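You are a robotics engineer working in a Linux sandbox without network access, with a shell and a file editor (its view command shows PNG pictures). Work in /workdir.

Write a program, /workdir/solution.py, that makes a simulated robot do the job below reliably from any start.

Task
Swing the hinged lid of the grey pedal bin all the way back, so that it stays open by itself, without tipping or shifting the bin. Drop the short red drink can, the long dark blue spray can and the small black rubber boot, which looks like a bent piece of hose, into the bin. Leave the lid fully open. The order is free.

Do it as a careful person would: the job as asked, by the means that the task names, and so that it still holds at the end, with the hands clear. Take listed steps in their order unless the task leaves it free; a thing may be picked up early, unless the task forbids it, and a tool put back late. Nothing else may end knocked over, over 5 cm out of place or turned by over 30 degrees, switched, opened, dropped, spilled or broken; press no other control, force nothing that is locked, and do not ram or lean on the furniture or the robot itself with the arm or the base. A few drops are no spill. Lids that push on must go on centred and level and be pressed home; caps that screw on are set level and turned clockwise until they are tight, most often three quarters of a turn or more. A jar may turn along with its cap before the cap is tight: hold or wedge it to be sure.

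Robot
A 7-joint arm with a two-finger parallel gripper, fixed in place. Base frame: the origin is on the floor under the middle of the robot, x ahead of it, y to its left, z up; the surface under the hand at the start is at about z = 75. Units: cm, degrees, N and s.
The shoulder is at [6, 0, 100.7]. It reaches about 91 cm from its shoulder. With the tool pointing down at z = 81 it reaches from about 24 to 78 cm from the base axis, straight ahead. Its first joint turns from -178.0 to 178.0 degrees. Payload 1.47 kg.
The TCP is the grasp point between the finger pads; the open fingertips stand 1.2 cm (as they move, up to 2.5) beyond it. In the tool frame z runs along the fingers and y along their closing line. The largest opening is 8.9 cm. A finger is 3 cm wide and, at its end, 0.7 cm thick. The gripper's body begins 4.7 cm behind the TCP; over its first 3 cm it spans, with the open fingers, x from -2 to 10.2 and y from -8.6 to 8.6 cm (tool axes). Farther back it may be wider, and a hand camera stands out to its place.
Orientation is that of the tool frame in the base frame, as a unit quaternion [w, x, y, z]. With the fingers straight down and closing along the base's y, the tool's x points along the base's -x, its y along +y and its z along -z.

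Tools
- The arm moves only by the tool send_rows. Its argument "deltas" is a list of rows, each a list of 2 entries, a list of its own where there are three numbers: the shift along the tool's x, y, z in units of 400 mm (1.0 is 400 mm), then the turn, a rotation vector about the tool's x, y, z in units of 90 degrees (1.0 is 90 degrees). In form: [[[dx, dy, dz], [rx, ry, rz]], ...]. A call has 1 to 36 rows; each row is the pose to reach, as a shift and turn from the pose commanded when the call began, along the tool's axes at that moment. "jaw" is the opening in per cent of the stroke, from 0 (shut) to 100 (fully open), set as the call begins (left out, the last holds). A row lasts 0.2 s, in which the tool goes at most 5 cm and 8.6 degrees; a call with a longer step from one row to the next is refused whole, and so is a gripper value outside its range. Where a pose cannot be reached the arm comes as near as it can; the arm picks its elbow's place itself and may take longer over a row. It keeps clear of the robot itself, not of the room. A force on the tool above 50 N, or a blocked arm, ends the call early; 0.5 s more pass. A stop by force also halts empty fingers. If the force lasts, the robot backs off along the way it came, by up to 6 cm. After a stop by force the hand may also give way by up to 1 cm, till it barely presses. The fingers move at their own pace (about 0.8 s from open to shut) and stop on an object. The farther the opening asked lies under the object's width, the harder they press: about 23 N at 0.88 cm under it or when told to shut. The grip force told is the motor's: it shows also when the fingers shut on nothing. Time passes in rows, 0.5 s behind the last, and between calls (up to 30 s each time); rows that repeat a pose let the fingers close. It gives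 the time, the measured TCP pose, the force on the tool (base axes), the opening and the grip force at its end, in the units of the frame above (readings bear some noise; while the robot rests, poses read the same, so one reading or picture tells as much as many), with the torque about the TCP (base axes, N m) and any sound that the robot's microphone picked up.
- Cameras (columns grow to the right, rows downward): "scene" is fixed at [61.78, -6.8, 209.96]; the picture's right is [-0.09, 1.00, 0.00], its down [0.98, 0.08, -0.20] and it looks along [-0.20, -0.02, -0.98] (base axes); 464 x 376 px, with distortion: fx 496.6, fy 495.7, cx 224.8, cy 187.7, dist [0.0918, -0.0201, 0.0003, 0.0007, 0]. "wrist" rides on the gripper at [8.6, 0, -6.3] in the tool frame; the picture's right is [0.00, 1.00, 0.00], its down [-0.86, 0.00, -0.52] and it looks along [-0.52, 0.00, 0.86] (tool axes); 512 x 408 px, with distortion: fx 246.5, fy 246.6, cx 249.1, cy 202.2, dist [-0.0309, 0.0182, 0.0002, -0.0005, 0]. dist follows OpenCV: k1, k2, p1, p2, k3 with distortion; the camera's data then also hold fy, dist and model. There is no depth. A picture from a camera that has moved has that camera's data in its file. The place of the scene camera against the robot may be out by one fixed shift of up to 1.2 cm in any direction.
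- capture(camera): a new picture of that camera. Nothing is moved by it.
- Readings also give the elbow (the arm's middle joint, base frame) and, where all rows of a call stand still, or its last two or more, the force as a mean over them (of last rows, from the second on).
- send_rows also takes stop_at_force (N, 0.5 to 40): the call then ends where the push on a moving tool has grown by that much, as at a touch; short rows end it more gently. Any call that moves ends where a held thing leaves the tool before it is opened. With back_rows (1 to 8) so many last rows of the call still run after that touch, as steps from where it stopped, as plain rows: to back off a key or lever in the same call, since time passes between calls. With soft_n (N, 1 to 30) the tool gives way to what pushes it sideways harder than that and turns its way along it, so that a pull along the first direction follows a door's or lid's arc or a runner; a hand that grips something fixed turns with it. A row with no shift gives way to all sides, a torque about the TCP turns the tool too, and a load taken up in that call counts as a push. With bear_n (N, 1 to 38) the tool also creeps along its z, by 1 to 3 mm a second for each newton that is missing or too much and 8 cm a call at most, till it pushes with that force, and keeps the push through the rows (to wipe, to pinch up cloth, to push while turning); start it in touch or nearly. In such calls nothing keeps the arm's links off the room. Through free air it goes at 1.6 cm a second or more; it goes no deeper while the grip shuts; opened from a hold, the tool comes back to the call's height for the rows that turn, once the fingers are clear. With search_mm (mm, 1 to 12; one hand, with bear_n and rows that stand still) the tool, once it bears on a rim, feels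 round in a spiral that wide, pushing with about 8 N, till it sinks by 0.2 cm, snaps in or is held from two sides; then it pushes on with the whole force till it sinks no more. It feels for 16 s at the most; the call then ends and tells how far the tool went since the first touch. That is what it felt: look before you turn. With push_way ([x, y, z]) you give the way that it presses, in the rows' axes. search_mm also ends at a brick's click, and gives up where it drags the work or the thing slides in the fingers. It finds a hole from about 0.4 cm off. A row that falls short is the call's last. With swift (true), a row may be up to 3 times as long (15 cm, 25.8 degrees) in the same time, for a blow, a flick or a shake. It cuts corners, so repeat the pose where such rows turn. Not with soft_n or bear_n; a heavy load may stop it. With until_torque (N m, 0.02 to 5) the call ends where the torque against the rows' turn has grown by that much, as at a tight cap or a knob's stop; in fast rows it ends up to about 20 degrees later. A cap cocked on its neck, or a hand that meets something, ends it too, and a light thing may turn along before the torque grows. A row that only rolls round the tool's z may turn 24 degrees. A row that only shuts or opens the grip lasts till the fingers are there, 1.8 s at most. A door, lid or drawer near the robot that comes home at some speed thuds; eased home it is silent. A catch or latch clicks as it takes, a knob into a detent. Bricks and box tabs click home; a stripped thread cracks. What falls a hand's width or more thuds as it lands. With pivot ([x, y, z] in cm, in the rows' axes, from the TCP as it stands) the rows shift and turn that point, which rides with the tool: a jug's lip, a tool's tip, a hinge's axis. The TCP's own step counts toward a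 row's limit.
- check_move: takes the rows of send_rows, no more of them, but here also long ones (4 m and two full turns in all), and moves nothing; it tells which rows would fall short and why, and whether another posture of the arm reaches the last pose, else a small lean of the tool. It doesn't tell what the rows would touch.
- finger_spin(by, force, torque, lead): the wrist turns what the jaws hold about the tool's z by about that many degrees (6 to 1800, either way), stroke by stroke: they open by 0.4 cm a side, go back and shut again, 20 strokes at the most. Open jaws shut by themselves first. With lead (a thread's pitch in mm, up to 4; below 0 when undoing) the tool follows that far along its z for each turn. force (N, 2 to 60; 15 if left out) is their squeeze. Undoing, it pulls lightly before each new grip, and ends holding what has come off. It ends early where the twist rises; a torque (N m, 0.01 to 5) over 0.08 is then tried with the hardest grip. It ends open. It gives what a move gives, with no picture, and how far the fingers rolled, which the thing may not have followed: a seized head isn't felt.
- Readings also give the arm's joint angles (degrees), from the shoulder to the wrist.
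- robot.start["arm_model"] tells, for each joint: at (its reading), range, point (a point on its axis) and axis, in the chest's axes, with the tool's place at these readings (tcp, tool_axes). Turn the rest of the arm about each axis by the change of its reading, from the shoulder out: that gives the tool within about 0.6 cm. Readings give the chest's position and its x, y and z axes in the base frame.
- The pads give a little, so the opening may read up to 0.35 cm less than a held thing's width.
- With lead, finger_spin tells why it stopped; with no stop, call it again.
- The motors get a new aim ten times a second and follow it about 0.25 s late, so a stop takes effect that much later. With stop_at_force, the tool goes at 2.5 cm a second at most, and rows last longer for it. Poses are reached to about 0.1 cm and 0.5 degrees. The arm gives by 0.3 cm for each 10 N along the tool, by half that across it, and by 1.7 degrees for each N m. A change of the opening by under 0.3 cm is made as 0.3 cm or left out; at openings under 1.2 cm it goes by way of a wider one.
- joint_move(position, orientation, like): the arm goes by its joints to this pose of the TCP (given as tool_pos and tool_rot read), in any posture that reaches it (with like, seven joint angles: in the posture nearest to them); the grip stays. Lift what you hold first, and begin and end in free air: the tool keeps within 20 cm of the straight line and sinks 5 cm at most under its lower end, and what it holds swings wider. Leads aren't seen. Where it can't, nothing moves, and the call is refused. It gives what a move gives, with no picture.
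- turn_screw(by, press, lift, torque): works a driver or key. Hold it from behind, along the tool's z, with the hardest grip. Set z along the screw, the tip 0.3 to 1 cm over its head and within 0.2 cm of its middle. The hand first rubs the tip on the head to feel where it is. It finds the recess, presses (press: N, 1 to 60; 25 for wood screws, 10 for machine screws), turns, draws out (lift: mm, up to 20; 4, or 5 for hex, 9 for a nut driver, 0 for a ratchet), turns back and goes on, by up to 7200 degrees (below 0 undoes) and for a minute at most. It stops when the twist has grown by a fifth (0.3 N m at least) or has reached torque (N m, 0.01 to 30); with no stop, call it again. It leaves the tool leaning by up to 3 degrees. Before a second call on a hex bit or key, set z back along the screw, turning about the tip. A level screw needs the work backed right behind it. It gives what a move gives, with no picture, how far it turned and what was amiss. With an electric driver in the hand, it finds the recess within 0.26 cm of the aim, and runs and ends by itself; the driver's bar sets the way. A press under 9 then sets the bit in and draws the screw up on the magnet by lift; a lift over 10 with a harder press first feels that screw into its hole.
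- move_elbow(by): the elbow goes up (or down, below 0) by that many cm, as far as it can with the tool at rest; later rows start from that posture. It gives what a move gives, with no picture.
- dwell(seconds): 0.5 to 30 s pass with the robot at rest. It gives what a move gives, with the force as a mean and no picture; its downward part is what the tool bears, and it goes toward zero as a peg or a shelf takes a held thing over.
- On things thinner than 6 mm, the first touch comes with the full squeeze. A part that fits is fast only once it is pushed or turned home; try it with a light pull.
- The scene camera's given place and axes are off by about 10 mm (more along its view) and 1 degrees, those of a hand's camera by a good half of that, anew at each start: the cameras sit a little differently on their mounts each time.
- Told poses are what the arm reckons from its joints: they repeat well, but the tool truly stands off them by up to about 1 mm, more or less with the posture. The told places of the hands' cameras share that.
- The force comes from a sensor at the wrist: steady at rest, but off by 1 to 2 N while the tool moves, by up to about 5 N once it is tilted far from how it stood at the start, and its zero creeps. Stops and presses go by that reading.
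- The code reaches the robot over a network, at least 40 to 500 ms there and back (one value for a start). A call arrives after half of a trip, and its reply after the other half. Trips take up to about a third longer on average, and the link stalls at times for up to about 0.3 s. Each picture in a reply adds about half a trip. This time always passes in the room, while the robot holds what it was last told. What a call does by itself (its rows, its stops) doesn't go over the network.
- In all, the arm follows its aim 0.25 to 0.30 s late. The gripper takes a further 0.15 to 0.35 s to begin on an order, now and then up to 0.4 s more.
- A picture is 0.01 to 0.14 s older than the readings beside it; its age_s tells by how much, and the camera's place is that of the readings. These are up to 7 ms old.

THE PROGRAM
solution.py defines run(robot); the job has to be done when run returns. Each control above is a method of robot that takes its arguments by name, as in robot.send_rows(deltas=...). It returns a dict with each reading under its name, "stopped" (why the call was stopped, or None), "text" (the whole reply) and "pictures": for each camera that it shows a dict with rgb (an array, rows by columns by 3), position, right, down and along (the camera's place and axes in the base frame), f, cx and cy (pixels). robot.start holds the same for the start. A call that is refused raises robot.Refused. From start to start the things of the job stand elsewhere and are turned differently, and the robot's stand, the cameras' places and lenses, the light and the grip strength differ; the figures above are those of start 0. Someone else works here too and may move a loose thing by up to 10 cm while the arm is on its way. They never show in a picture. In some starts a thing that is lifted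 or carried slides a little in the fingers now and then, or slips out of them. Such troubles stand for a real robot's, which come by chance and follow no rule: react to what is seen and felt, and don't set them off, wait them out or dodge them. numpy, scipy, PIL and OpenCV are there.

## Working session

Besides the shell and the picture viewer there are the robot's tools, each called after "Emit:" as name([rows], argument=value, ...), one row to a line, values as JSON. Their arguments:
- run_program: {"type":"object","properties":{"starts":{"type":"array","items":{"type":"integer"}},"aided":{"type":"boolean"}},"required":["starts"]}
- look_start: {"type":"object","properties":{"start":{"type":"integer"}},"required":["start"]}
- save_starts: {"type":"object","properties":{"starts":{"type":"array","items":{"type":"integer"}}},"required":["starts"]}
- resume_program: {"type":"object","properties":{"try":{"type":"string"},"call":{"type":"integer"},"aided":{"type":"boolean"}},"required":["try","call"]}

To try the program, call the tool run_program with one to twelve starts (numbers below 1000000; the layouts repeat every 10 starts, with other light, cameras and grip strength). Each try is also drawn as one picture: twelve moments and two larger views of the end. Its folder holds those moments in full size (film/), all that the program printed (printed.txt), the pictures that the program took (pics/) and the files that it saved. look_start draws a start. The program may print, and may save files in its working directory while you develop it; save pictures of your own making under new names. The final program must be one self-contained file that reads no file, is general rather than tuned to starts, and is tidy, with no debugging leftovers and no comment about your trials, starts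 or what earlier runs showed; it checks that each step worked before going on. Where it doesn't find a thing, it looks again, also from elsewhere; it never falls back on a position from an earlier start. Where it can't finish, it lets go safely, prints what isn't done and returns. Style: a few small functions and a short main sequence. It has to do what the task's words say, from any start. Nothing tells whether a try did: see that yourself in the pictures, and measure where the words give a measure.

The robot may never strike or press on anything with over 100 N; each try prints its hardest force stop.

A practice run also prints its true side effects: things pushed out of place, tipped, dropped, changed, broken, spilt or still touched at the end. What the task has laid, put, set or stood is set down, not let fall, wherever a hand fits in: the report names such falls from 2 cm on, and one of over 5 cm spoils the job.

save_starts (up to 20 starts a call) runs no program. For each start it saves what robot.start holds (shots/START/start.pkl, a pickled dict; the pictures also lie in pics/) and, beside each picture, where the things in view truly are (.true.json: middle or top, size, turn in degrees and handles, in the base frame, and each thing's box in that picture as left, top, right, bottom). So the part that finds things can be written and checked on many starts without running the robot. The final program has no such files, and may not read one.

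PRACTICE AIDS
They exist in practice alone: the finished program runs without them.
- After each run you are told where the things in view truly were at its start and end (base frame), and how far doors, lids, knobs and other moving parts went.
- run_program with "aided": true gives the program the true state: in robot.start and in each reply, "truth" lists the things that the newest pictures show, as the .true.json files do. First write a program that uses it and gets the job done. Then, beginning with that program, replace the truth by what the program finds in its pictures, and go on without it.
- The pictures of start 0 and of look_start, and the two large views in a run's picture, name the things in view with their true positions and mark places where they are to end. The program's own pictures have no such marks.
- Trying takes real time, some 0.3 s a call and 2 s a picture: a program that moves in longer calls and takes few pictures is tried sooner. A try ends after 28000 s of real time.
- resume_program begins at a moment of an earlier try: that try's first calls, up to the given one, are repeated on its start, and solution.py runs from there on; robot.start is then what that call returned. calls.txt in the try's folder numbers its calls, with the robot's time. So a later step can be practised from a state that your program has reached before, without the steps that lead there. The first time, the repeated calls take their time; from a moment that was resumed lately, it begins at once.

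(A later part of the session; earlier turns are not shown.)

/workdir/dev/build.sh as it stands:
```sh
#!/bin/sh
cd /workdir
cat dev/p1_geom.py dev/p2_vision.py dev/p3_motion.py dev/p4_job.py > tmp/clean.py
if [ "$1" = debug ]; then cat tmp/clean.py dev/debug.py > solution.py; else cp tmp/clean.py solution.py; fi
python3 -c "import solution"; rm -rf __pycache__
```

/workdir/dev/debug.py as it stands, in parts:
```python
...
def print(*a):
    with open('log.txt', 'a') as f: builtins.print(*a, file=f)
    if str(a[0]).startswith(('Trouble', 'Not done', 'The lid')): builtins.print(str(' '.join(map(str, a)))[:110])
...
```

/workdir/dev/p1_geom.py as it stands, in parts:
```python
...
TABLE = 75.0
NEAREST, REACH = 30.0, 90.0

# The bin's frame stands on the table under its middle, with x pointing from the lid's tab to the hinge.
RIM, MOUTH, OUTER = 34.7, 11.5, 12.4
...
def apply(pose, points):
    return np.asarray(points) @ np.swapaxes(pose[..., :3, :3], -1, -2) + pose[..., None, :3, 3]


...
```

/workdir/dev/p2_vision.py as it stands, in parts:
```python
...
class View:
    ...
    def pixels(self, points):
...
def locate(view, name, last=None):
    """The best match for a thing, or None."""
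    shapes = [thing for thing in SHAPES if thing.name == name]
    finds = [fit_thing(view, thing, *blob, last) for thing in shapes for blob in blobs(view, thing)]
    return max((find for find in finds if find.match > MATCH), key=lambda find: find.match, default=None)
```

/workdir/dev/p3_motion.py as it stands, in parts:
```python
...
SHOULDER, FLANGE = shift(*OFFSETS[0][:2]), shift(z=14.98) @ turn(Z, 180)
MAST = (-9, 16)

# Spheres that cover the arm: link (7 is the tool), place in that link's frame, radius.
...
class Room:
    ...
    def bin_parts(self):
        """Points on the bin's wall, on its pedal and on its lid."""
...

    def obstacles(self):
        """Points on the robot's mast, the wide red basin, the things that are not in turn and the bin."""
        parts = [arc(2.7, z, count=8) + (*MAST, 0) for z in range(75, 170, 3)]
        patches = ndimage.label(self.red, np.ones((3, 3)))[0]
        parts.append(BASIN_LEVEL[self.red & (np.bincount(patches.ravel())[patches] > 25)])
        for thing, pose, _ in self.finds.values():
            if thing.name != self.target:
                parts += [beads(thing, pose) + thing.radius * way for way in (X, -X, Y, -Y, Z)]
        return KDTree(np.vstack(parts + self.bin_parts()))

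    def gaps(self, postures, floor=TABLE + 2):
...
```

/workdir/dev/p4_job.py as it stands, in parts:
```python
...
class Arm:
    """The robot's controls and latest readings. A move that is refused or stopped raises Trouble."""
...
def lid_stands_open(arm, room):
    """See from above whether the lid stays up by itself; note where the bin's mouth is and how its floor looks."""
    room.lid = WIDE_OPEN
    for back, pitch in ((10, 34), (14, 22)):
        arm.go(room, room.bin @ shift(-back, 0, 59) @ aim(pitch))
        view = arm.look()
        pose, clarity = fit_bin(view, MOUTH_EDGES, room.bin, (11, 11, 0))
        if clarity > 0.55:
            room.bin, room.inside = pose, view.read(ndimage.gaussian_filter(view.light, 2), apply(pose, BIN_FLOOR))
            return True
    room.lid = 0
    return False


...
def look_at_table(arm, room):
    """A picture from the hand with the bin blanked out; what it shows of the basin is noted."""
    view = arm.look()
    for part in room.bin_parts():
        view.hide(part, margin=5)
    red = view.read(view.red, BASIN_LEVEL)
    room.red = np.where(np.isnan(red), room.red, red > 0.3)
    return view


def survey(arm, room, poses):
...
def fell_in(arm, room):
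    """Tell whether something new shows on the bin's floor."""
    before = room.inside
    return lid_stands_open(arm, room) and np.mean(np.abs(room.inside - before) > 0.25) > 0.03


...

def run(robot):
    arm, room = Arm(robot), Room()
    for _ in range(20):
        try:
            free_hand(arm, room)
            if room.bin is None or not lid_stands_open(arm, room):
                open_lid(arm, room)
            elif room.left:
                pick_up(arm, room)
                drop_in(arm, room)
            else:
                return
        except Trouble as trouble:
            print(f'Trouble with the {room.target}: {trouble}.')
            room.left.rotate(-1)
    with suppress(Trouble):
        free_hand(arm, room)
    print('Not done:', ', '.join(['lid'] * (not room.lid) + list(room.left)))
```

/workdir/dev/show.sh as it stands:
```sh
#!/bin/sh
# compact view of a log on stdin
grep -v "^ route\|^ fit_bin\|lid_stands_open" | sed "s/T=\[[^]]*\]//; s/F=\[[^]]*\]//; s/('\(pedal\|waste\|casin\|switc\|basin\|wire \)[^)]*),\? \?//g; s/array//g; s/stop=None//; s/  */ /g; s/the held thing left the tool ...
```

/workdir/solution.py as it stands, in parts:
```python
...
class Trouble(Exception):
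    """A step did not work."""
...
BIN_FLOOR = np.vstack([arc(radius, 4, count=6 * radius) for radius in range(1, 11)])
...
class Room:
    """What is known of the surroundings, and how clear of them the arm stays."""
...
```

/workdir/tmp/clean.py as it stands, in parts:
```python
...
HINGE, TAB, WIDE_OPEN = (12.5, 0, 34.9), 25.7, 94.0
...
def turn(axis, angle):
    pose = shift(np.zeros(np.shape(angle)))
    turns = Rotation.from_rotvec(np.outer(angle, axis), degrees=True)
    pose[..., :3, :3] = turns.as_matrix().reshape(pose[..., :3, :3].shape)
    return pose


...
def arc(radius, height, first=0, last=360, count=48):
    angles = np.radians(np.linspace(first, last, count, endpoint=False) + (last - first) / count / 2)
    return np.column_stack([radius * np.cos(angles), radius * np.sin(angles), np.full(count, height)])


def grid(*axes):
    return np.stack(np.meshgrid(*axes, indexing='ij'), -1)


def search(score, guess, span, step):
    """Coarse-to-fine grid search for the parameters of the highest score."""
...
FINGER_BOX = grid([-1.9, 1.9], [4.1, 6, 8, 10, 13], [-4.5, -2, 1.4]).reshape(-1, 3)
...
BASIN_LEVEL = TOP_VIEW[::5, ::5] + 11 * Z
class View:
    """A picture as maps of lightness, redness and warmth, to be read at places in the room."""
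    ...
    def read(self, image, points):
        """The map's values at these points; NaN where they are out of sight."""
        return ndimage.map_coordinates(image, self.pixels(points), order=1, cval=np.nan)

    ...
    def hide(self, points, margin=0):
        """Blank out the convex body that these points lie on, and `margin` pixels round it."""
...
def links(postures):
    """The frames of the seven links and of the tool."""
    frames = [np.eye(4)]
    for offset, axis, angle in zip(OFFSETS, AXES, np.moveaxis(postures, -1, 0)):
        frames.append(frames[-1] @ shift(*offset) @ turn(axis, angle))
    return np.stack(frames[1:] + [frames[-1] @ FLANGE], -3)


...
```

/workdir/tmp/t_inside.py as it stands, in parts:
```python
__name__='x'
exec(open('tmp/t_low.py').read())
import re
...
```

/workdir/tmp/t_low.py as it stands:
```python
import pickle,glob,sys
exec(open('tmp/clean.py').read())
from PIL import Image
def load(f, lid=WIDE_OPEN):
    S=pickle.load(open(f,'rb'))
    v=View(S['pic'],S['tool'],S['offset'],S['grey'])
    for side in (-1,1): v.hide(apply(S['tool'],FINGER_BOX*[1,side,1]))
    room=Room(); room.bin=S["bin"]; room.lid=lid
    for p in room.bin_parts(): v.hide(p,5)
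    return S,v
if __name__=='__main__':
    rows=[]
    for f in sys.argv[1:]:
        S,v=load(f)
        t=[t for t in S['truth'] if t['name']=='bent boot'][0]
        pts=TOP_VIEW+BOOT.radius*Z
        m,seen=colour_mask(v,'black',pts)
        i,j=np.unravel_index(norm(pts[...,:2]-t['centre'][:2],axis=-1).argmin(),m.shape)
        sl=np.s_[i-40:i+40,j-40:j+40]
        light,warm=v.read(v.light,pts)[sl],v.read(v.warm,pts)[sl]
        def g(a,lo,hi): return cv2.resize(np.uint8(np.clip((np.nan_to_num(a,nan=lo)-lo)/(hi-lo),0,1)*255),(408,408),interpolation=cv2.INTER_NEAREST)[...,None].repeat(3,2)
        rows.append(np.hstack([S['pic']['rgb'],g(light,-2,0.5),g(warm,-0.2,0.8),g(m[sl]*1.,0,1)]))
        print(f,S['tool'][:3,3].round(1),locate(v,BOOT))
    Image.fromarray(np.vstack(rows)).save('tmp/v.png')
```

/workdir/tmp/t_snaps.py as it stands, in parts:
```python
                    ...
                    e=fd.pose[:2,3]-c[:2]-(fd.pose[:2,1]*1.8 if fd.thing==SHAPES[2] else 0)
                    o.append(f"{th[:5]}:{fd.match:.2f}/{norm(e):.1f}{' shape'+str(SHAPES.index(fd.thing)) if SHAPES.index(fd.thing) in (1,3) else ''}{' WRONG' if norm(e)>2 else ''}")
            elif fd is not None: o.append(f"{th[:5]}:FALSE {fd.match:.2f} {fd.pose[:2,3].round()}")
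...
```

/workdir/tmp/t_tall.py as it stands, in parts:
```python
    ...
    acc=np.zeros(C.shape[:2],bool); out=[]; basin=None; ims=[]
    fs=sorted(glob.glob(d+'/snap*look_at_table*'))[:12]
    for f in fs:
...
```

```bash
cd /workdir && for f in $(grep -l "dq=[0-9][0-9][0-9]\.\|dq=[2-9][0-9]\." runs/01[2-5]_start*/log.txt runs/021_start*/log.txt); do echo "== $f"; grep -B3 -A2 "dq=[0-9][0-9][0-9]\.\|dq=[2-9][0-9]\." $f | grep "joint\|plan\|send" | dev/show.sh 150 | sed "s/'x', ([^)]*), //" | head -6; done | head -60
```

```text
== runs/012_start21/log.txt
 send_ t=112.2 p=[ 56.6 10.5 116.5] q=[ 17 -18 -2 117 -14 46 11] gap=8.83 
 plan 0.0s (([ 46.14, -15.35, 134. ]), 'z', ([ 0.93, 0.02, -0.37]), ([ 18., -49., -28., 125., -10., 33., -13.]))
 joint t=114.9 p=[ 46.2 -15.3 134. ] q=[ -3 -43 -17 124 20 34 -34] dq=29.5 gap=8.83 
== runs/012_start24/log.txt
 joint t=8.4 p=[ 29. -21.5 123.4] q=[-62 -25 14 95 1 107 -98] dq=4.5 gap=8.88 
 joint t=10.0 p=[ 24.6 -30.2 123.6] q=[-96 -27 26 97 9 98 -84] dq=6.1 gap=8.88 
 joint t=11.6 p=[ 24.3 -32.3 124. ] q=[-97 -43 20 116 21 75 -54] dq=3.3 gap=8.88 
 joint t=16.4 p=[ 19.4 -33.4 126. ] q=[ 5 -40 -24 108 124 -72 -132] dq=124.0 gap=8.88 
== runs/012_start28/log.txt
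 plan 0.0s (([ 46.96, 11.44, 134. ]), 'z', ([ 0.65, 0.66, -0.37]), ([ 48., -46., -27., 122., 13., 38., -35.]))
 joint t=117.6 p=[ 42.8 40.3 117. ] q=[ 52 -10 -5 108 3 50 -44] dq=0.3 gap=8.89 
 joint t=119.5 p=[ 46.9 11.4 134. ] q=[ 20 -39 -12 120 41 47 -54] dq=28.0 gap=8.89 
== runs/013_start30/log.txt
 joint t=166.3 p=[ 56.2 2.4 110.1] q=[ 16 -15 -11 120 -6 49 47] dq=1.1 gap=8.87 
 joint t=168.2 p=[ 52.9 -9.6 126.7] q=[ 22 -34 -27 118 -11 43 14] dq=1.9 gap=8.87 
 joint t=170.3 p=[ 45.8 -25.3 134. ] q=[ 14 -42 -38 115 9 38 -37] dq=28.3 gap=8.87 
== runs/013_start32/log.txt
 joint t=206.1 p=[ 66.2 4.2 109.6] q=[ 30 21 -27 74 -6 79 0] dq=0.6 gap=8.89 
 joint t=207.9 p=[ 57.6 -5.1 122. ] q=[ 28 -12 -28 97 -10 65 -15] dq=1.9 gap=8.89 
 joint t=209.5 p=[ 45.5 -20.1 134. ] q=[ 0 -41 -24 121 20 36 -39] dq=31.7 gap=8.89 
== runs/013_start34/log.txt
 joint t=9.0 p=[ 28.7 -21.8 123.2] q=[-62 -25 13 96 2 107 -98] dq=4.6 gap=8.88 
 joint t=10.7 p=[ 24.4 -30. 123.5] q=[-102 -30 28 98 13 98 -86] dq=0.5 gap=8.88 
 joint t=12.2 p=[ 24. -32.4 124. ] q=[-96 -43 19 116 20 74 -53] dq=4.8 gap=8.88 
 joint t=18.3 p=[ 19.2 -33.5 126. ] q=[ 4 -40 -24 108 124 -72 -132] dq=123.6 gap=8.88 
== runs/013_start36/log.txt
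 send_ t=132.6 p=[ 58.9 3.4 120.3] q=[ 26 -12 -23 103 8 57 -7] gap=8.9 
 plan 0.0s (([ 46.01, -15.31, 134. ]), 'z', ([ 0.93, 0.04, -0.37]), ([ 16., -49., -28., 125., -6., 33., -16.]))
 joint t=134.2 p=[ 46. -15.4 134. ] q=[ -2 -43 -18 124 20 35 -34] dq=25.8 gap=8.9 
== runs/014_start34/log.txt
 joint t=8.9 p=[ 28.8 -21.8 123.2] q=[-62 -25 14 96 2 106 -99] dq=4.2 gap=8.88 
 joint t=10.5 p=[ 24.4 -30. 123.6] q=[-102 -29 28 98 13 98 -87] dq=0.4 gap=8.88 
 joint t=12.1 p=[ 24. -32.3 124. ] q=[-96 -43 19 117 20 74 -53] dq=4.8 gap=8.88 
 joint t=18.1 p=[ 19.2 -33.5 126. ] q=[ 4 -40 -24 108 124 -72 -132] dq=124.0 gap=8.88 
 joint t=290.2 p=[ 53.8 -43.8 115.4] q=[ 1 35 -64 63 19 77 1] dq=1.4 gap=8.88 
 joint t=291.6 p=[ 42.8 -47.8 124.8] q=[ -4 9 -55 76 10 67 -5] dq=2.0 gap=8.88 
== runs/014_start44/log.txt
 joint t=7.5 p=[ 28.6 -22. 123.7] q=[ -62 -25 14 95 1 107 -100] dq=4.6 gap=8.88 
 joint t=9.0 p=[ 23.9 -30.6 123.9] q=[-96 -27 25 96 9 98 -85] dq=5.7 gap=8.88 
 joint t=10.3 p=[ 23.8 -32.6 124.2] q=[-98 -43 20 116 21 75 -55] dq=3.0 gap=8.88 
 joint t=14.9 p=[ 19.4 -33.5 126. ] q=[ 5 -40 -24 108 124 -72 -132] dq=123.9 gap=8.88 
 plan 0.0s (([ 18.19, -46.64, 134. ]), 'z', ([ 0.66, -0.65, -0.37]), ([ -1., -60., -46., 113., -40., 43., -1.]))
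 joint t=99.3 p=[ 39. -36.9 119. ] q=[ -9 -28 -32 118 -18 48 37] dq=1.9 gap=8.88 
== runs/014_start47/log.txt
 plan 0.2s (([ 70.13, -19.51, 135.44]), 'z', ([ 0.9 , 0.01, -0.44]), ([-17., -51., -23., 161., 55., 23., -84.]))
 joint t=12.6 p=[ 38.7 -11.6 122.2] q=[ -1 -43 -38 127 42 77 -46] dq=34.0 gap=8.88 
 joint t=14.0 p=[ 38.9 -17.5 109.5] q=[ 13 -59 -66 148 41 52 -57] dq=0.5 gap=8.88 
 joint t=15.6 p=[ 39.8 -20. 107.1] q=[-16 -51 -23 161 55 22 -84] dq=0.9 gap=8.88 
 send_ t=158.9 p=[59.3 16. 91.3] q=[ 15 19 2 102 -1 59 6] gap=5.53 
 plan 0.2s (([ 59.87, -19.57, 115.29]), 'z', ([ 0.91, -0.32, -0.26]), ([-17., -17., -3., 124., 3., -3., -3.]))
== runs/015_start34/log.txt
 joint t=9.0 p=[ 28.7 -21.8 123.2] q=[-62 -25 14 96 2 107 -98] dq=4.3 gap=8.88 
 joint t=10.6 p=[ 24.4 -30. 123.6] q=[-102 -29 28 97 13 98 -86] dq=0.3 gap=8.88 
 joint t=12.2 p=[ 24. -32.3 124. ] q=[-96 -43 19 116 20 74 -53] dq=4.9 gap=8.88 
 joint t=18.2 p=[ 19.2 -33.5 126. ] q=[ 4 -40 -24 107 124 -72 -132] dq=124.0 gap=8.88 
== runs/015_start54/log.txt
 joint t=10.1 p=[ 28.2 -20.3 122.4] q=[ -63 -25 11 96 8 110 -103] dq=4.4 gap=8.87 
 joint t=11.8 p=[ 24.2 -28.8 122.6] q=[-97 -28 22 99 17 101 -90] dq=6.1 gap=8.87 
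 joint t=13.5 p=[ 23.6 -32.2 123.4] q=[-100 -43 19 116 25 77 -58] dq=1.7 gap=8.87 
```

```bash
cd /workdir && cat > tmp/t_dq.py <<'EOF'
exec(open('tmp/clean.py').read())
import glob,re
np.set_printoptions(precision=0,suppress=True,linewidth=200)
import matplotlib; matplotlib.use('Agg'); import matplotlib.pyplot as plt
R=[]
for f in sorted(glob.glob('runs/01[2-5]_start*/log.txt')+glob.glob('runs/021_start*/log.txt')):
    L=open(f).read().split('\n'); q=None; last=None
    for l in L:
        if l.startswith('   joint'): last=float(re.search(r'dq=([\d.]+)',l).group(1)) if 'left the tool' not in l else None
        elif not l.startswith(' route'):
            if q is not None and last is not None: R.append((*q,last,int(f.split('start')[1].split('/')[0])%10))
            last=None; q=None
            if l.startswith(' plan'): q=[float(x) for x in re.findall(r'array\(\[([^]]*)\]',l)[-1].split(',')]
R=np.array(R); E=links(R[:,:7])[:,3,:3,3]; bad=R[:,7]>12
print(len(R),bad.sum()); 
for r,e in zip(R[bad],E[bad]): print(r,e)
plt.figure(figsize=(7,6)); plt.scatter(E[~bad,0],E[~bad,1],s=6,c=R[~bad,8],cmap='tab10'); plt.scatter(E[bad,0],E[bad,1],c='k',marker='x'); plt.axis('equal'); plt.grid(); plt.savefig('tmp/v.png',dpi=80)
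EOF
python3 tmp/t_dq.py 2>&1 | tail -32
```

```text
Traceback (most recent call last):
  File "/workdir/tmp/t_dq.py", line 4, in <module>
    import matplotlib; matplotlib.use('Agg'); import matplotlib.pyplot as plt
    ^^^^^^^^^^^^^^^^^
ModuleNotFoundError: No module named 'matplotlib'
```

```bash
cd /workdir && sed -i '/matplotlib/d; /^plt\./d' tmp/t_dq.py && cat >> tmp/t_dq.py <<'EOF'
print('accepted, leaning back:')
m=(~bad)&(R[:,1]<-44); U,i=np.unique((R[m,:7]/8).round(),axis=0,return_index=True)
for r,e in list(zip(R[m][i],E[m][i]))[::3]: print(r,e)
EOF
python3 tmp/t_dq.py 2>&1 | tail -62
```

```text
1212 23
[ 18. -49. -28. 125. -10.  33. -13.  30.   1.] [-11.  -8. 123.]
[-99. -59.  15. 135.  34.  52. -26. 124.   4.] [ 11.  22. 120.]
[ 48. -46. -27. 122.  13.  38. -35.  28.   8.] [ -4. -15. 124.]
[25.  2. -1. 87.  3. 61. -5. 13.  9.] [ 12.   3. 130.]
[ 32. -53. -44. 115. -19.  39. -17.  28.   0.] [-10. -14. 121.]
[ 22. -50. -35. 121. -12.  35. -16.  32.   2.] [-11. -10. 123.]
[-100.  -59.   15.  135.   34.   52.  -26.  124.    4.] [ 11.  22. 120.]
[ 16. -49. -28. 125.  -6.  33. -16.  26.   6.] [-12.  -8. 123.]
[25.  1. -1. 87.  1. 61. -3. 17.  9.] [ 11.   2. 130.]
[-100.  -59.   15.  135.   34.   52.  -26.  124.    4.] [ 11.  22. 120.]
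[-20. -44. -42. 115.  -5.  35. -25.  27.   4.] [-12.   3. 124.]
[-99. -59.  15. 135.  34.  52. -26. 124.   4.] [ 11.  22. 120.]
[ -1. -60. -46. 113. -40.  43.  -1.  30.   4.] [-18.  -3. 119.]
[-100.  -59.   15.  135.   34.   52.  -26.  124.    4.] [ 11.  22. 120.]
[-101.  -59.   15.  135.   34.   52.  -26.  123.    4.] [ 12.  22. 120.]
[-11. -52. -45. 115. -22.  37. -13.  28.   4.] [-15.   0. 122.]
[-20. -45. -42. 115.  -5.  35. -25.  27.   4.] [-12.   3. 124.]
[ -9. -52. -45. 114. -25.  37. -11.  31.   4.] [-15.  -0. 122.]
[25.  2. -0. 86.  1. 61. -2. 13.  9.] [ 12.   3. 130.]
[ 70. -46. -38. 118. -10.  33. -18.  26.   9.] [  3. -18. 124.]
[-102.  -59.   15.  135.   34.   52.  -26.  121.    4.] [ 12.  22. 120.]
[-23. -26.   6. 140.  -4.  -9.   7.  17.   1.] [ -1.   4. 129.]
[-100.  -59.   15.  135.   34.   52.  -26.  124.    4.] [ 11.  22. 120.]
accepted, leaning back:
[-113.  -47.    0.  125.   -0.   60.    0.    0.    4.] [ 13.  16. 125.]
[-87. -59.  24. 121.  49.  81. -38.   0.   4.] [  7.  23. 120.]
[-12. -51. -16. 124. -29.  67.  23.   1.   4.] [-13.   3. 123.]
[ -5. -56. -46. 114. -33.  40.  -6.   1.   4.] [-16.  -2. 120.]
[-10. -52. -45. 115. -24.  37. -11.   1.   4.] [-15.  -0. 122.]
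[ -9. -48.  -6. 125. -10.  61.   8.   0.   4.] [-12.   2. 124.]
[  3. -78. -62. 158. -26.  30. -38.   2.   3.] [-22.  -6. 109.]
[ -3. -58. -46. 114. -37.  41.  -4.   1.   4.] [-17.  -3. 119.]
[ -2. -56.  -8. 136. -19.  47.  14.   0.   1.] [-15.   0. 121.]
[ -4. -48. -10. 125. -16.  62.  13.   0.   4.] [-12.   0. 124.]
[ 11. -69. -62. 157. -27.  20. -34.   1.   0.] [-19. -10. 114.]
[  7. -70. -56. 164. -27.  17. -28.   1.   2.] [-20.  -8. 113.]
[  9. -68. -56. 164. -30.  15. -25.   1.   5.] [-19.  -8. 114.]
[ 10. -46. -24. 125.   2.  32. -21.   1.   1.] [-11.  -5. 125.]
[  5. -47.   0. 125.   0.  60.   0.   1.   3.] [-12.  -2. 125.]
[ 14. -80. -58. 163. -28.  29. -33.   3.   6.] [-20. -11. 109.]
[ 12. -79. -57. 165. -29.  27. -30.   1.   1.] [-21. -10. 109.]
[ 19. -54. -39. 118.  -6.  42. -27.   1.   3.] [-13. -10. 121.]
[ 20. -48. -35. 121.  -6.  35. -21.   2.   5.] [-11.  -9. 124.]
[ 17. -48. -33. 122.  -4.  34. -22.   1.   7.] [-11.  -8. 124.]
[ 19. -50. -29. 125. -11.  33. -12.   1.   1.] [-12.  -9. 123.]
[ 16. -49. -27. 125.  -9.  32. -12.   1.   6.] [-12.  -8. 123.]
[ 13. -48. -25. 126.  -4.  32. -16.   2.   6.] [-12.  -6. 124.]
[ 26. -58. -41. 117. -16.  44. -20.   2.   3.] [-13. -13. 120.]
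[ 23. -46. -41. 116.  -5.  36. -26.   2.   0.] [-10. -10. 124.]
[ 23. -47. -42. 115.  -4.  37. -27.   1.   0.] [-10. -11. 124.]
[ 22. -50. -35. 121. -12.  35. -16.   1.   7.] [-11. -10. 123.]
[ 24. -47.  -0. 125.  -0.  60.   0.   0.   2.] [-10.  -7. 125.]
[ 29. -47.  -0. 125.  -0.  60.   0.   1.   1.] [-10.  -9. 125.]
[ 44. -47.   0. 125.  -0.  60.   0.   1.   5.] [ -7. -12. 125.]
[ 56. -65. -57. 161. -20.  15. -35.   1.   9.] [ -5. -23. 116.]
[ 63. -53. -34. 123.  -9.  38. -19.   0.   8.] [ -1. -20. 122.]
[ 70. -47. -40. 117.  -7.  35. -22.   2.   9.] [  3. -19. 124.]
```

```bash
cd /workdir && python3 - <<'EOF'
def sub(p,*pairs):
    s=open(p).read()
    for a,b in pairs:
        assert s.count(a)==1,(p,a,s.count(a))
        s=s.replace(a,b)
    open(p,'w').write(s)
sub('dev/p4_job.py',
("""            room.bin, room.inside = pose, view.read(ndimage.gaussian_filter(view.light, 2), apply(pose, BIN_FLOOR))
""","""            floor = view.read(ndimage.gaussian_filter(view.light, 2), apply(pose, BIN_FLOOR))
            room.bin, room.inside = pose, floor - np.median(floor)
"""),
("> 0.25) > 0.03","> 0.25) > 0.04"),
('''def run(robot):
    arm, room = Arm(robot), Room()
    for _ in range(20):
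''','''def run(robot):
    """Do one step a round; after a setback, go on with another thing and come back to this one."""
    arm, room = Arm(robot), Room()
    for _ in range(ROUNDS):
'''))
sub('dev/p1_geom.py',("NEAREST, REACH = 30.0, 90.0\n","NEAREST, REACH = 30.0, 90.0\nROUNDS = 20\n"))
EOF
dev/build.sh; awk 'length>120' solution.py; python3 - <<'EOF'
import ast,re
src=open('/workdir/solution.py').read(); t=ast.parse(src)
names=set()
for n in ast.walk(t):
    if isinstance(n,(ast.FunctionDef,ast.ClassDef)): names.add(n.name)
for n in t.body:
    if isinstance(n,ast.Assign):
        for x in ast.walk(n.targets[0]):
            if isinstance(x,ast.Name): names.add(x.id)
    if isinstance(n,(ast.Import,ast.ImportFrom)):
        for a in n.names: names.add(a.asname or a.name)
print('used once only:',[n for n in names if len(re.findall(r'\b'+n+r'\b',src))<2])
print('longest:',sorted([(n.end_lineno-n.lineno+1,n.name) for n in ast.walk(t) if isinstance(n,ast.FunctionDef)])[-5:])
EOF
grep -n "open(\|pickle\|truth\|sleep\|print(" solution.py; sed -n '/^def lid_stands_open/,/^def open_lid/p;/^def let_go/,$p' solution.py; md5sum solution.py
```

```text
used once only: ['run']
longest: [(17, 'plan'), (18, 'grips'), (19, 'run'), (21, 'pick_up'), (24, 'route')]
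562:def lid_stands_open(arm, room):
587:        print("The lid's stop was not felt, so it may not be all the way back.")
700:    return lid_stands_open(arm, room) and np.mean(np.abs(room.inside - before) > 0.25) > 0.04
736:            if room.bin is None or not lid_stands_open(arm, room):
744:            print(f'Trouble with the {room.target}: {trouble}.')
748:    print('Not done:', ', '.join(['lid'] * (not room.lid) + list(room.left)))
def lid_stands_open(arm, room):
    """See from above whether the lid stays up by itself; note where the bin's mouth is and how its floor looks."""
    room.lid = WIDE_OPEN
    for back, pitch in ((10, 34), (14, 22)):
        arm.go(room, room.bin @ shift(-back, 0, 59) @ aim(pitch))
        view = arm.look()
        pose, clarity = fit_bin(view, MOUTH_EDGES, room.bin, (11, 11, 0))
        if clarity > 0.55:
            floor = view.read(ndimage.gaussian_filter(view.light, 2), apply(pose, BIN_FLOOR))
            room.bin, room.inside = pose, floor - np.median(floor)
            return True
    room.lid = 0
    return False


def open_lid(arm, room):
def let_go(arm, room):
    """Open the hand and withdraw it; tell whether something was heard to land."""
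    arm.jaw(100)
    room.held, landed = None, arm.thud
    arm.retrace()
    return landed


def fell_in(arm, room):
    """Tell whether something new shows on the bin's floor."""
    before = room.inside
    return lid_stands_open(arm, room) and np.mean(np.abs(room.inside - before) > 0.25) > 0.04


def drop_in(arm, room):
    """Carry the held thing over the bin, lower it into the mouth and let go; then make sure where it went."""
    try:
        arm.follow(arm.close_in(room, drops, least=1), stop_at_force=4)
    except Trouble:
        if arm.holds():
            raise
    landed = let_go(arm, room)
    if survey(arm, room, [] if landed else viewpoints(room)):
        raise Trouble('it is back on the table')
    if not (landed or fell_in(arm, room)):
        raise Trouble('it was lost on the way')
    room.left.remove(room.target)


def free_hand(arm, room):
    """Go back the way the hand came and open it; a thing that is still held is set down where it lay."""
    with suppress(Trouble):
        arm.retrace()
    arm.path = None
    if room.held and arm.holds():
        path = arm.close_in(room, lambda room: (room.held.path[None], 0), least=-np.inf)
        with suppress(Trouble):
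            arm.follow(path, stop_at_force=3)
    let_go(arm, room)


def run(robot):
    """Do one step a round; after a setback, go on with another thing and come back to this one."""
    arm, room = Arm(robot), Room()
    for _ in range(ROUNDS):
        try:
            free_hand(arm, room)
            if room.bin is None or not lid_stands_open(arm, room):
                open_lid(arm, room)
            elif room.left:
                pick_up(arm, room)
                drop_in(arm, room)
            else:
                return
        except Trouble as trouble:
            print(f'Trouble with the {room.target}: {trouble}.')
            room.left.rotate(-1)
    with suppress(Trouble):
        free_hand(arm, room)
    print('Not done:', ', '.join(['lid'] * (not room.lid) + list(room.left)))
ea7f06e42a8c6d7f0d0752ba40f5be9d  solution.py
```

```bash
cd /workdir && python3 - <<'EOF'
p='dev/p4_job.py'; s=open(p).read()
a="""list(room.left)))
"""
assert s.count(a)==1
s=s.replace(a,"""list(room.left)) or 'the last look at the lid')
""")
open(p,'w').write(s)
EOF
dev/build.sh debug && cat >> solution.py <<'EOF'
_lg, _ci, _seen = let_go, Arm.close_in, set()
def let_go(arm, room):
    _lg(arm, room); return False
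def _c(s, room, offer, *a, **k):
    path = _ci(s, room, offer, *a, **k)
    if offer is drops and room.target not in _seen:
        _seen.add(room.target); raise Trouble('forced')
    return path
Arm.close_in = _c
EOF
```

```text
(no output)
```

Emit:
run_program(starts=[84,86,88,89], aided=true)

```text
start 84: the program ran to its end; ended at 1121 s after 643 calls; force stops 0; side effects: none; picture: runs/022_start84/film.png
truly, at the start (base frame, cm): pedal bin lid middle [28.2, -56.5, 111.3], turned to -0.0 degrees (shut 0.0, open 94.0); drink can middle [44.8, -25.6, 78.2], turned -111.0 degrees; bent boot middle [63.1, -20.9, 76.4], turned 111.0 degrees; spray can middle [58.1, -57.2, 77.8], turned 136.0 degrees
truly, at the end (base frame, cm): pedal bin lid middle [38.7, -67.0, 122.4], turned to 94.0 degrees (shut 0.0, open 94.0); drink can middle [26.5, -63.4, 80.6], turned -82.0 degrees; bent boot middle [21.7, -59.6, 78.8], turned 103.0 degrees; spray can middle [30.1, -55.5, 80.2], turned 119.0 degrees; pedal middle [17.7, -46.0, 78.9], turned to -0.0 degrees (shut 0.0, open 6.0); pedal bin middle [28.3, -56.6, 92.2], turned -135.0 degrees
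truly, parts that move: pedal bin lid turns from 0 (shut) to 94 (open) degrees: -0 at the start, -0 to 94 on the way, 94 at the end; pedal turns from 0 (shut) to 6 (open) degrees: -0 at the start, -0 to -0 on the way, -0 at the end
Trouble with the drink can: forced.
Trouble with the boot: forced.
Trouble with the spray can: forced.
Trouble with the boot: it is back on the table.
Trouble with the boot: it is back on the table.
Trouble with the boot: no longer where it was seen.
Trouble with the boot: no longer where it was seen.
Trouble with the boot: no longer where it was seen.
Trouble with the boot: no longer where it was seen.
Trouble with the boot: no longer where it was seen.
Trouble with the boot: no longer where it was seen.
Trouble with the boot: no longer where it was seen.
Trouble with the boot: no longer where it was seen.
Trouble with the boot: no longer where it was seen.
Trouble with the boot: no longer where it was seen.
Trouble with the boot: no longer where it was seen.
Trouble with the boot: no longer where it was seen.
Not done: boot

start 86: the program ran to its end; ended at 1157 s after 655 calls; force stops 0; side effects: none; picture: runs/022_start86/film.png
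truly, at the start (base frame, cm): pedal bin lid middle [59.9, -15.0, 111.3], turned to -0.0 degrees (shut 0.0, open 94.0); drink can middle [57.4, 13.2, 78.2], turned 36.0 degrees; bent boot middle [65.5, 41.4, 76.4], turned -178.0 degrees; spray can middle [80.0, 10.3, 77.8], turned -148.0 degrees
truly, at the end (base frame, cm): pedal bin lid middle [74.8, -15.0, 122.4], turned to 94.0 degrees (shut 0.0, open 94.0); drink can middle [68.1, -16.8, 80.7], turned -24.0 degrees; bent boot middle [54.4, -12.7, 78.8], turned 159.0 degrees; spray can middle [61.4, -15.8, 80.2], turned -119.0 degrees; pedal middle [45.0, -15.0, 78.9], turned to -0.0 degrees (shut 0.0, open 6.0); pedal bin middle [60.0, -15.0, 92.2], turned -90.0 degrees
truly, parts that move: pedal bin lid turns from 0 (shut) to 94 (open) degrees: -0 at the start, -0 to 94 on the way, 94 at the end; pedal turns from 0 (shut) to 6 (open) degrees: -0 at the start, -0 to -0 on the way, -0 at the end
Trouble with the drink can: forced.
Trouble with the boot: forced.
Trouble with the spray can: forced.
Trouble with the boot: it is back on the table.
Trouble with the boot: no longer where it was seen.
Trouble with the boot: no longer where it was seen.
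Trouble with the boot: no longer where it was seen.
Trouble with the boot: no longer where it was seen.
Trouble with the boot: no longer where it was seen.
Trouble with the boot: no longer where it was seen.
Trouble with the boot: no longer where it was seen.
Trouble with the boot: no longer where it was seen.
Trouble with the boot: no longer where it was seen.
Trouble with the boot: no longer where it was seen.
Trouble with the boot: no longer where it was seen.
Trouble with the boot: no longer where it was seen.
Trouble with the boot: no longer where it was seen.
Not done: boot

start 88: the program ran to its end; ended at 874 s after 529 calls; force stops 0; side effects: none; picture: runs/022_start88/film.png
truly, at the start (base frame, cm): pedal bin lid middle [56.5, 21.1, 111.3], turned to -0.0 degrees (shut 0.0, open 94.0); drink can middle [31.1, 23.6, 78.2], turned -104.0 degrees; bent boot middle [18.6, 38.2, 76.4], turned -72.0 degrees; spray can middle [25.7, 54.7, 77.8], turned -52.0 degrees
truly, at the end (base frame, cm): pedal bin lid middle [67.0, 31.7, 122.4], turned to 94.0 degrees (shut 0.0, open 94.0); drink can middle [60.3, 26.9, 80.5], turned -165.0 degrees; waste bin top [56.6, 21.2, 77.4], turned -45.0 degrees; bent boot middle [57.9, 13.3, 82.5], turned -32.0 degrees; spray can middle [57.1, 19.3, 80.2], turned -165.0 degrees; pedal middle [46.0, 10.6, 78.9], turned to -0.0 degrees (shut 0.0, open 6.0); pedal bin middle [56.6, 21.2, 92.2], turned -45.0 degrees
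truly, parts that move: pedal bin lid turns from 0 (shut) to 94 (open) degrees: -0 at the start, -0 to 94 on the way, 94 at the end; pedal turns from 0 (shut) to 6 (open) degrees: -0 at the start, -0 to -0 on the way, -0 at the end
Trouble with the drink can: forced.
Trouble with the boot: forced.
Trouble with the spray can: forced.
Trouble with the boot: it is back on the table.
Trouble with the boot: no longer where it was seen.
Trouble with the boot: no longer where it was seen.
Trouble with the boot: no longer where it was seen.
Trouble with the boot: the arm cannot get there freely.
Trouble with the boot: no longer where it was seen.
Trouble with the boot: no longer where it was seen.
Trouble with the boot: the arm cannot get there freely.
Trouble with the boot: no longer where it was seen.
Trouble with the boot: no longer where it was seen.
Trouble with the boot: the arm cannot get there freely.
Trouble with the boot: no longer where it was seen.
Trouble with the boot: no longer where it was seen.
Trouble with the boot: no longer where it was seen.
Not done: boot

start 89: the program ran to its end; ended at 1104 s after 647 calls; force stops 0; side effects: none; picture: runs/022_start89/film.png
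truly, at the start (base frame, cm): pedal bin lid middle [60.0, 24.7, 111.3], turned to -0.0 degrees (shut 0.0, open 94.0); drink can middle [44.8, 38.0, 78.2], turned 71.0 degrees; bent boot middle [27.9, 55.7, 76.4], turned -82.0 degrees; spray can middle [62.2, 51.9, 77.8], turned 41.0 degrees
truly, at the end (base frame, cm): pedal bin lid middle [70.6, 35.2, 122.4], turned to 94.0 degrees (shut 0.0, open 94.0); drink can middle [64.0, 31.0, 80.5], turned 40.0 degrees; bent boot middle [66.9, 26.0, 80.1], turned 46.0 degrees; spray can middle [62.1, 26.9, 87.1], turned 43.0 degrees; pedal middle [49.5, 14.1, 78.9], turned to -0.0 degrees (shut 0.0, open 6.0); pedal bin middle [60.1, 24.8, 92.2], turned -45.0 degrees
truly, parts that move: pedal bin lid turns from 0 (shut) to 94 (open) degrees: -0 at the start, -0 to 94 on the way, 94 at the end; pedal turns from 0 (shut) to 6 (open) degrees: -0 at the start, -0 to -0 on the way, -0 at the end
Trouble with the drink can: forced.
Trouble with the boot: forced.
Trouble with the spray can: forced.
Trouble with the boot: it is back on the table.
Trouble with the boot: no longer where it was seen.
Trouble with the boot: no longer where it was seen.
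Trouble with the boot: no longer where it was seen.
Trouble with the boot: no longer where it was seen.
Trouble with the boot: no longer where it was seen.
Trouble with the boot: no longer where it was seen.
Trouble with the boot: no longer where it was seen.
Trouble with the boot: no longer where it was seen.
Trouble with the boot: no longer where it was seen.
Trouble with the boot: no longer where it was seen.
Trouble with the boot: no longer where it was seen.
Trouble with the boot: no longer where it was seen.
Trouble with the boot: no longer where it was seen.
Not done: boot
```

```bash
cd /workdir && python3 - <<'EOF'
import re,glob
for s in (84,86,88,89):
    log=open(f'runs/022_start{s}/log.txt').read().split('\n'); cap=None; out=[]; indone=False
    for l in log:
        if l.startswith('   cap'): cap=int(l.split()[1]); tr=re.search(r"\('bent ', \[([^]]*)\]",l); tr=tr and [float(x) for x in tr.group(1).split(',')]
        if l.startswith(' locate') and "'boot'" in l and 'shape' in l:
            p=[float(x) for x in re.search(r'array\(\[([^]]*)\]',l).group(1).split(',')]; m=re.search(r"\), ([\d.]+), 'shape', (\d)",l).groups()
            if not tr or abs(tr[0]-p[0])+abs(tr[1]-p[1])>6: out.append((cap,round(p[0]),round(p[1]),*m))
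    print(s,out[:9]); print('  ',[l for l in log if l.startswith(' fell_in')])
EOF
```

```text
84 [(25, 30, -20, '0.91', '3'), (28, -2, -55, '0.61', '3'), (45, 29, -20, '0.92', '3'), (48, -3, -56, '0.56', '3'), (60, 30, -20, '0.92', '3'), (67, 29, -20, '0.93', '3'), (75, 30, -20, '0.94', '3'), (83, 30, -20, '0.94', '3'), (91, 30, -20, '0.91', '3')]
   [' fell_in 0.2s True', ' fell_in 0.2s True']
86 [(27, 30, -24, '0.76', '3'), (28, 35, -27, '0.72', '2'), (43, 30, -25, '0.72', '3'), (55, 31, -24, '0.68', '3'), (56, 35, -27, '0.74', '2'), (66, 31, -24, '0.55', '3'), (76, 31, -24, '0.66', '3'), (86, 30, -24, '0.72', '3'), (96, 31, -24, '0.62', '3')]
   [' fell_in 0.1s True', ' fell_in 0.1s True']
88 [(28, 49, -4, '0.69', '2'), (40, 18, 26, '0.62', '3'), (50, 33, 82, '0.72', '3'), (53, 49, -3, '0.69', '2'), (61, 18, 26, '0.68', '3'), (69, 20, 26, '0.58', '2'), (77, 20, 26, '0.6', '2'), (85, 32, 82, '0.63', '3'), (92, 20, 26, '0.63', '2')]
   [' fell_in 0.1s True', ' fell_in 0.1s True']
89 [(28, 55, -1, '0.77', '3'), (43, 54, -1, '0.78', '3'), (53, 25, 28, '0.6', '3'), (56, 54, -1, '0.78', '3'), (67, 54, -1, '0.77', '3'), (78, 54, -1, '0.77', '3'), (86, 25, 28, '0.61', '3'), (94, 19, 21, '0.69', '2'), (105, 55, -1, '0.77', '3')]
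   [' fell_in 0.1s True', ' fell_in 0.1s True']
```

```bash
cd /workdir && cat > tmp/t_show2.py <<'EOF'
import sys
__name__='x'
exec(open('tmp/t_low.py').read())
ims=[]
for f in sys.argv[1:]:
    f=glob.glob(f+'_*')[0]
    S,v=load(f); im=S['pic']['rgb'].copy()
    for th,c in zip(("spray can","drink can","boot"),((0,255,255),(0,255,0),(255,0,255))):
        fd=locate(v,th)
        if fd:
            p=v.pixels(fd.pose[:3,3][None])[::-1].T[0]
            cv2.circle(im,tuple(np.int32(p)),34,c,1); cv2.putText(im,f'{fd.match:.2f}',tuple(np.int32(p+(25,-25)).clip(20,460)),0,0.6,c,2)
    ims.append(im)
while len(ims)%4: ims.append(ims[0]*0)
Image.fromarray(np.vstack([np.hstack(ims[i:i+4]) for i in range(0,len(ims),4)])).resize((1800,int(408*1800/2048)*(len(ims)//4))).save('tmp/v.png')
EOF
r=runs/022_start; python3 tmp/t_show2.py ${r}84/snap_25 ${r}84/snap_28 ${r}86/snap_27 ${r}86/snap_28 ${r}88/snap_28 ${r}88/snap_40 ${r}88/snap_50 ${r}89/snap_53
```

```text
(no output)
```

View /workdir/tmp/v.png

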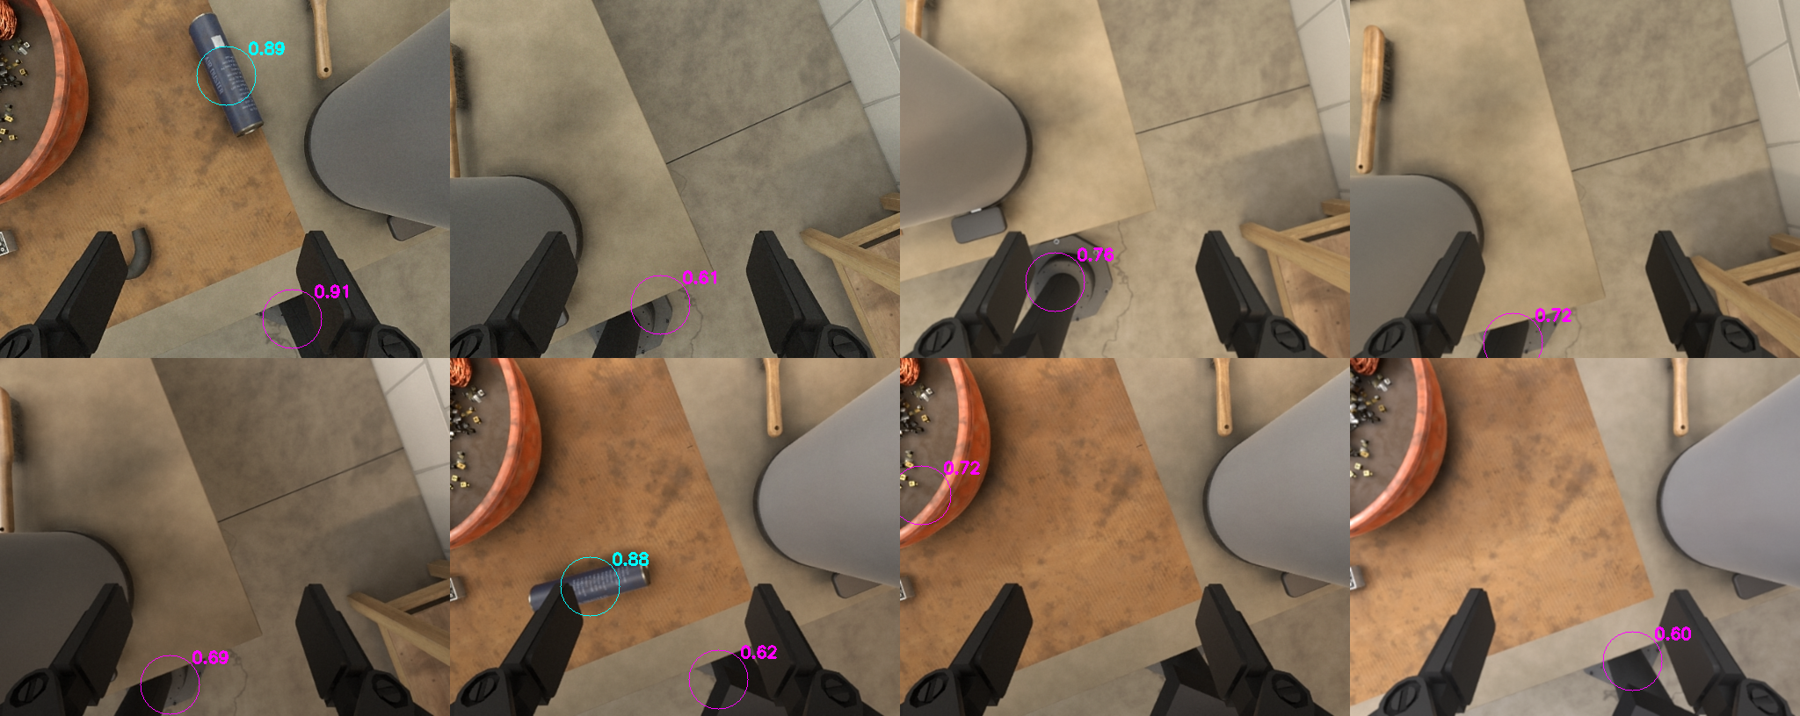

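```bash
cd /workdir && python3 - <<'EOF'
def sub(p,*pairs):
    s=open(p).read()
    for a,b in pairs:
        assert s.count(a)==1,(p,a,s.count(a))
        s=s.replace(a,b)
    open(p,'w').write(s)
sub('dev/p3_motion.py',
('''    def obstacles(self):
        """Points on the robot's mast, the wide red basin, the things that are not in turn and the bin."""
        parts = [arc(2.7, z, count=8) + (*MAST, 0) for z in range(75, 170, 3)]
        patches = ndimage.label(self.red, np.ones((3, 3)))[0]
        parts.append(BASIN_LEVEL[self.red & (np.bincount(patches.ravel())[patches] > 25)])
''','''    def basin(self):
        """Points on the rim of the red basin, which is far wider than the drink can."""
        patches = ndimage.label(self.red, np.ones((3, 3)))[0]
        return BASIN_LEVEL[self.red & (np.bincount(patches.ravel())[patches] > 25)]

    def obstacles(self):
        """Points on the robot's mast, the basin, the bin and the things that are not in turn."""
        parts = [MAST, self.basin()] + self.bin_parts()
'''),
("        return KDTree(np.vstack(parts + self.bin_parts()))\n","        return KDTree(np.vstack(parts))\n"),
("MAST = (-9, 16)\n","MAST = np.vstack([arc(2.7, z, count=8) + (-9, 16, 0) for z in range(75, 170, 3)])\nPEDESTAL = np.vstack([arc(22, z) for z in range(0, 80, 5)])\n"))
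sub('dev/p4_job.py',
('''    """A picture from the hand with the bin blanked out; what it shows of the basin is noted."""
''','''    """A picture from the hand with the bin, the basin and the robot's pedestal blanked out."""
'''),
('''    room.red = np.where(np.isnan(red), room.red, red > 0.3)
''','''    room.red = np.where(np.isnan(red), room.red, red > 0.3)
    view.hide(room.basin())
    view.hide(PEDESTAL)
'''))
EOF
dev/build.sh debug
cat > tmp/t_all.py <<'EOF'
import sys,glob,pickle
exec(open('tmp/clean.py').read())
NAMES={'drink can':'drink can','boot':'bent boot','spray can':'spray can'}
class Fake:
    def look(s):
        S=s.S; v=View(S['pic'],S['tool'],S['offset'],S['grey'])
        for side in (-1,1): v.hide(apply(S['tool'],FINGER_BOX*[1,side,1]))
        return v
n=tp=0; miss=[]; false=[]; first=[]
for d in sys.argv[2:]:
    room=Room(); room.lid=WIDE_OPEN; a=Fake()
    for f in sorted(glob.glob(d+'/snap*look_at_table*'),key=lambda f:int(f.split('snap_')[1].split('_')[0]))[:int(sys.argv[1])]:
        a.S=S=pickle.load(open(f,'rb')); room.bin=S['bin']; v=look_at_table(a,room); n+=1
        for name,tn in NAMES.items():
            t=[t for t in S['truth'] if t['name']==tn and norm(np.subtract(t['centre'][:2],room.bin[:2,3]))>12]
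            fd=locate(v,name); tag=(f[5:].split('_wrist')[0].replace('/snap','').replace('start',''),name[:5])
            if fd and (not t or norm(fd.pose[:2,3]-t[0]['centre'][:2])>6): false.append((*tag,fd.pose[:2,3].round().tolist(),round(float(fd.match),2)))
            elif fd: tp+=1
            elif t and np.isfinite(v.read(v.light,np.array(t[0]['centre'])+arc(6,0,count=12))).all(): miss.append(tag)
print(n,'snaps',tp,'true finds; false',len(false),false[:14]); print('missed though in full sight',len(miss),miss[:12])
EOF
export OMP_NUM_THREADS=1 OPENBLAS_NUM_THREADS=1
(timeout 570 python3 tmp/t_all.py 110 runs/022_start* > tmp/f1.txt & timeout 570 python3 tmp/t_all.py 30 runs/015_start* runs/021_start* runs/013_start3[346] > tmp/f2.txt; wait); cat tmp/f1.txt tmp/f2.txt
```

```text
440 snaps 184 true finds; false 46 [('022_84_32', 'drink', [80.0, -39.0], 0.72), ('022_84_52', 'drink', [80.0, -39.0], 0.71), ('022_84_68', 'boot', [4.0, -35.0], 0.8), ('022_84_102', 'drink', [78.0, -38.0], 0.67), ('022_84_103', 'drink', [80.0, -39.0], 0.7), ('022_84_111', 'drink', [80.0, -38.0], 0.65), ('022_86_07', 'boot', [37.0, -2.0], 0.67), ('022_86_19', 'boot', [37.0, -3.0], 0.66), ('022_88_13', 'boot', [18.0, 27.0], 0.91), ('022_88_22', 'drink', [40.0, 72.0], 0.72), ('022_88_35', 'boot', [18.0, 27.0], 0.82), ('022_88_36', 'drink', [38.0, 73.0], 0.66), ('022_88_36', 'boot', [18.0, 27.0], 0.78), ('022_88_42', 'boot', [18.0, 27.0], 0.87)]
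missed though in full sight 0 []
373 snaps 462 true finds; false 17 [('015_52_20', 'boot', [17.0, -76.0], 0.59), ('015_53_16', 'boot', [26.0, 16.0], 0.83), ('015_59_07', 'boot', [54.0, 47.0], 0.67), ('015_59_20', 'boot', [27.0, 28.0], 0.57), ('015_64_15', 'drink', [79.0, -40.0], 0.61), ('015_64_18', 'drink', [79.0, -41.0], 0.62), ('021_118_08', 'drink', [38.0, 71.0], 0.58), ('021_71_17', 'spray', [65.0, 8.0], 0.85), ('021_71_21', 'boot', [37.0, -34.0], 0.86), ('021_72_07', 'boot', [38.0, 5.0], 0.56), ('021_72_15', 'boot', [29.0, 14.0], 0.91), ('021_72_16', 'spray', [81.0, -3.0], 0.85), ('021_73_17', 'spray', [82.0, 5.0], 0.81), ('021_75_10', 'drink', [78.0, 40.0], 0.71)]
missed though in full sight 0 []
```

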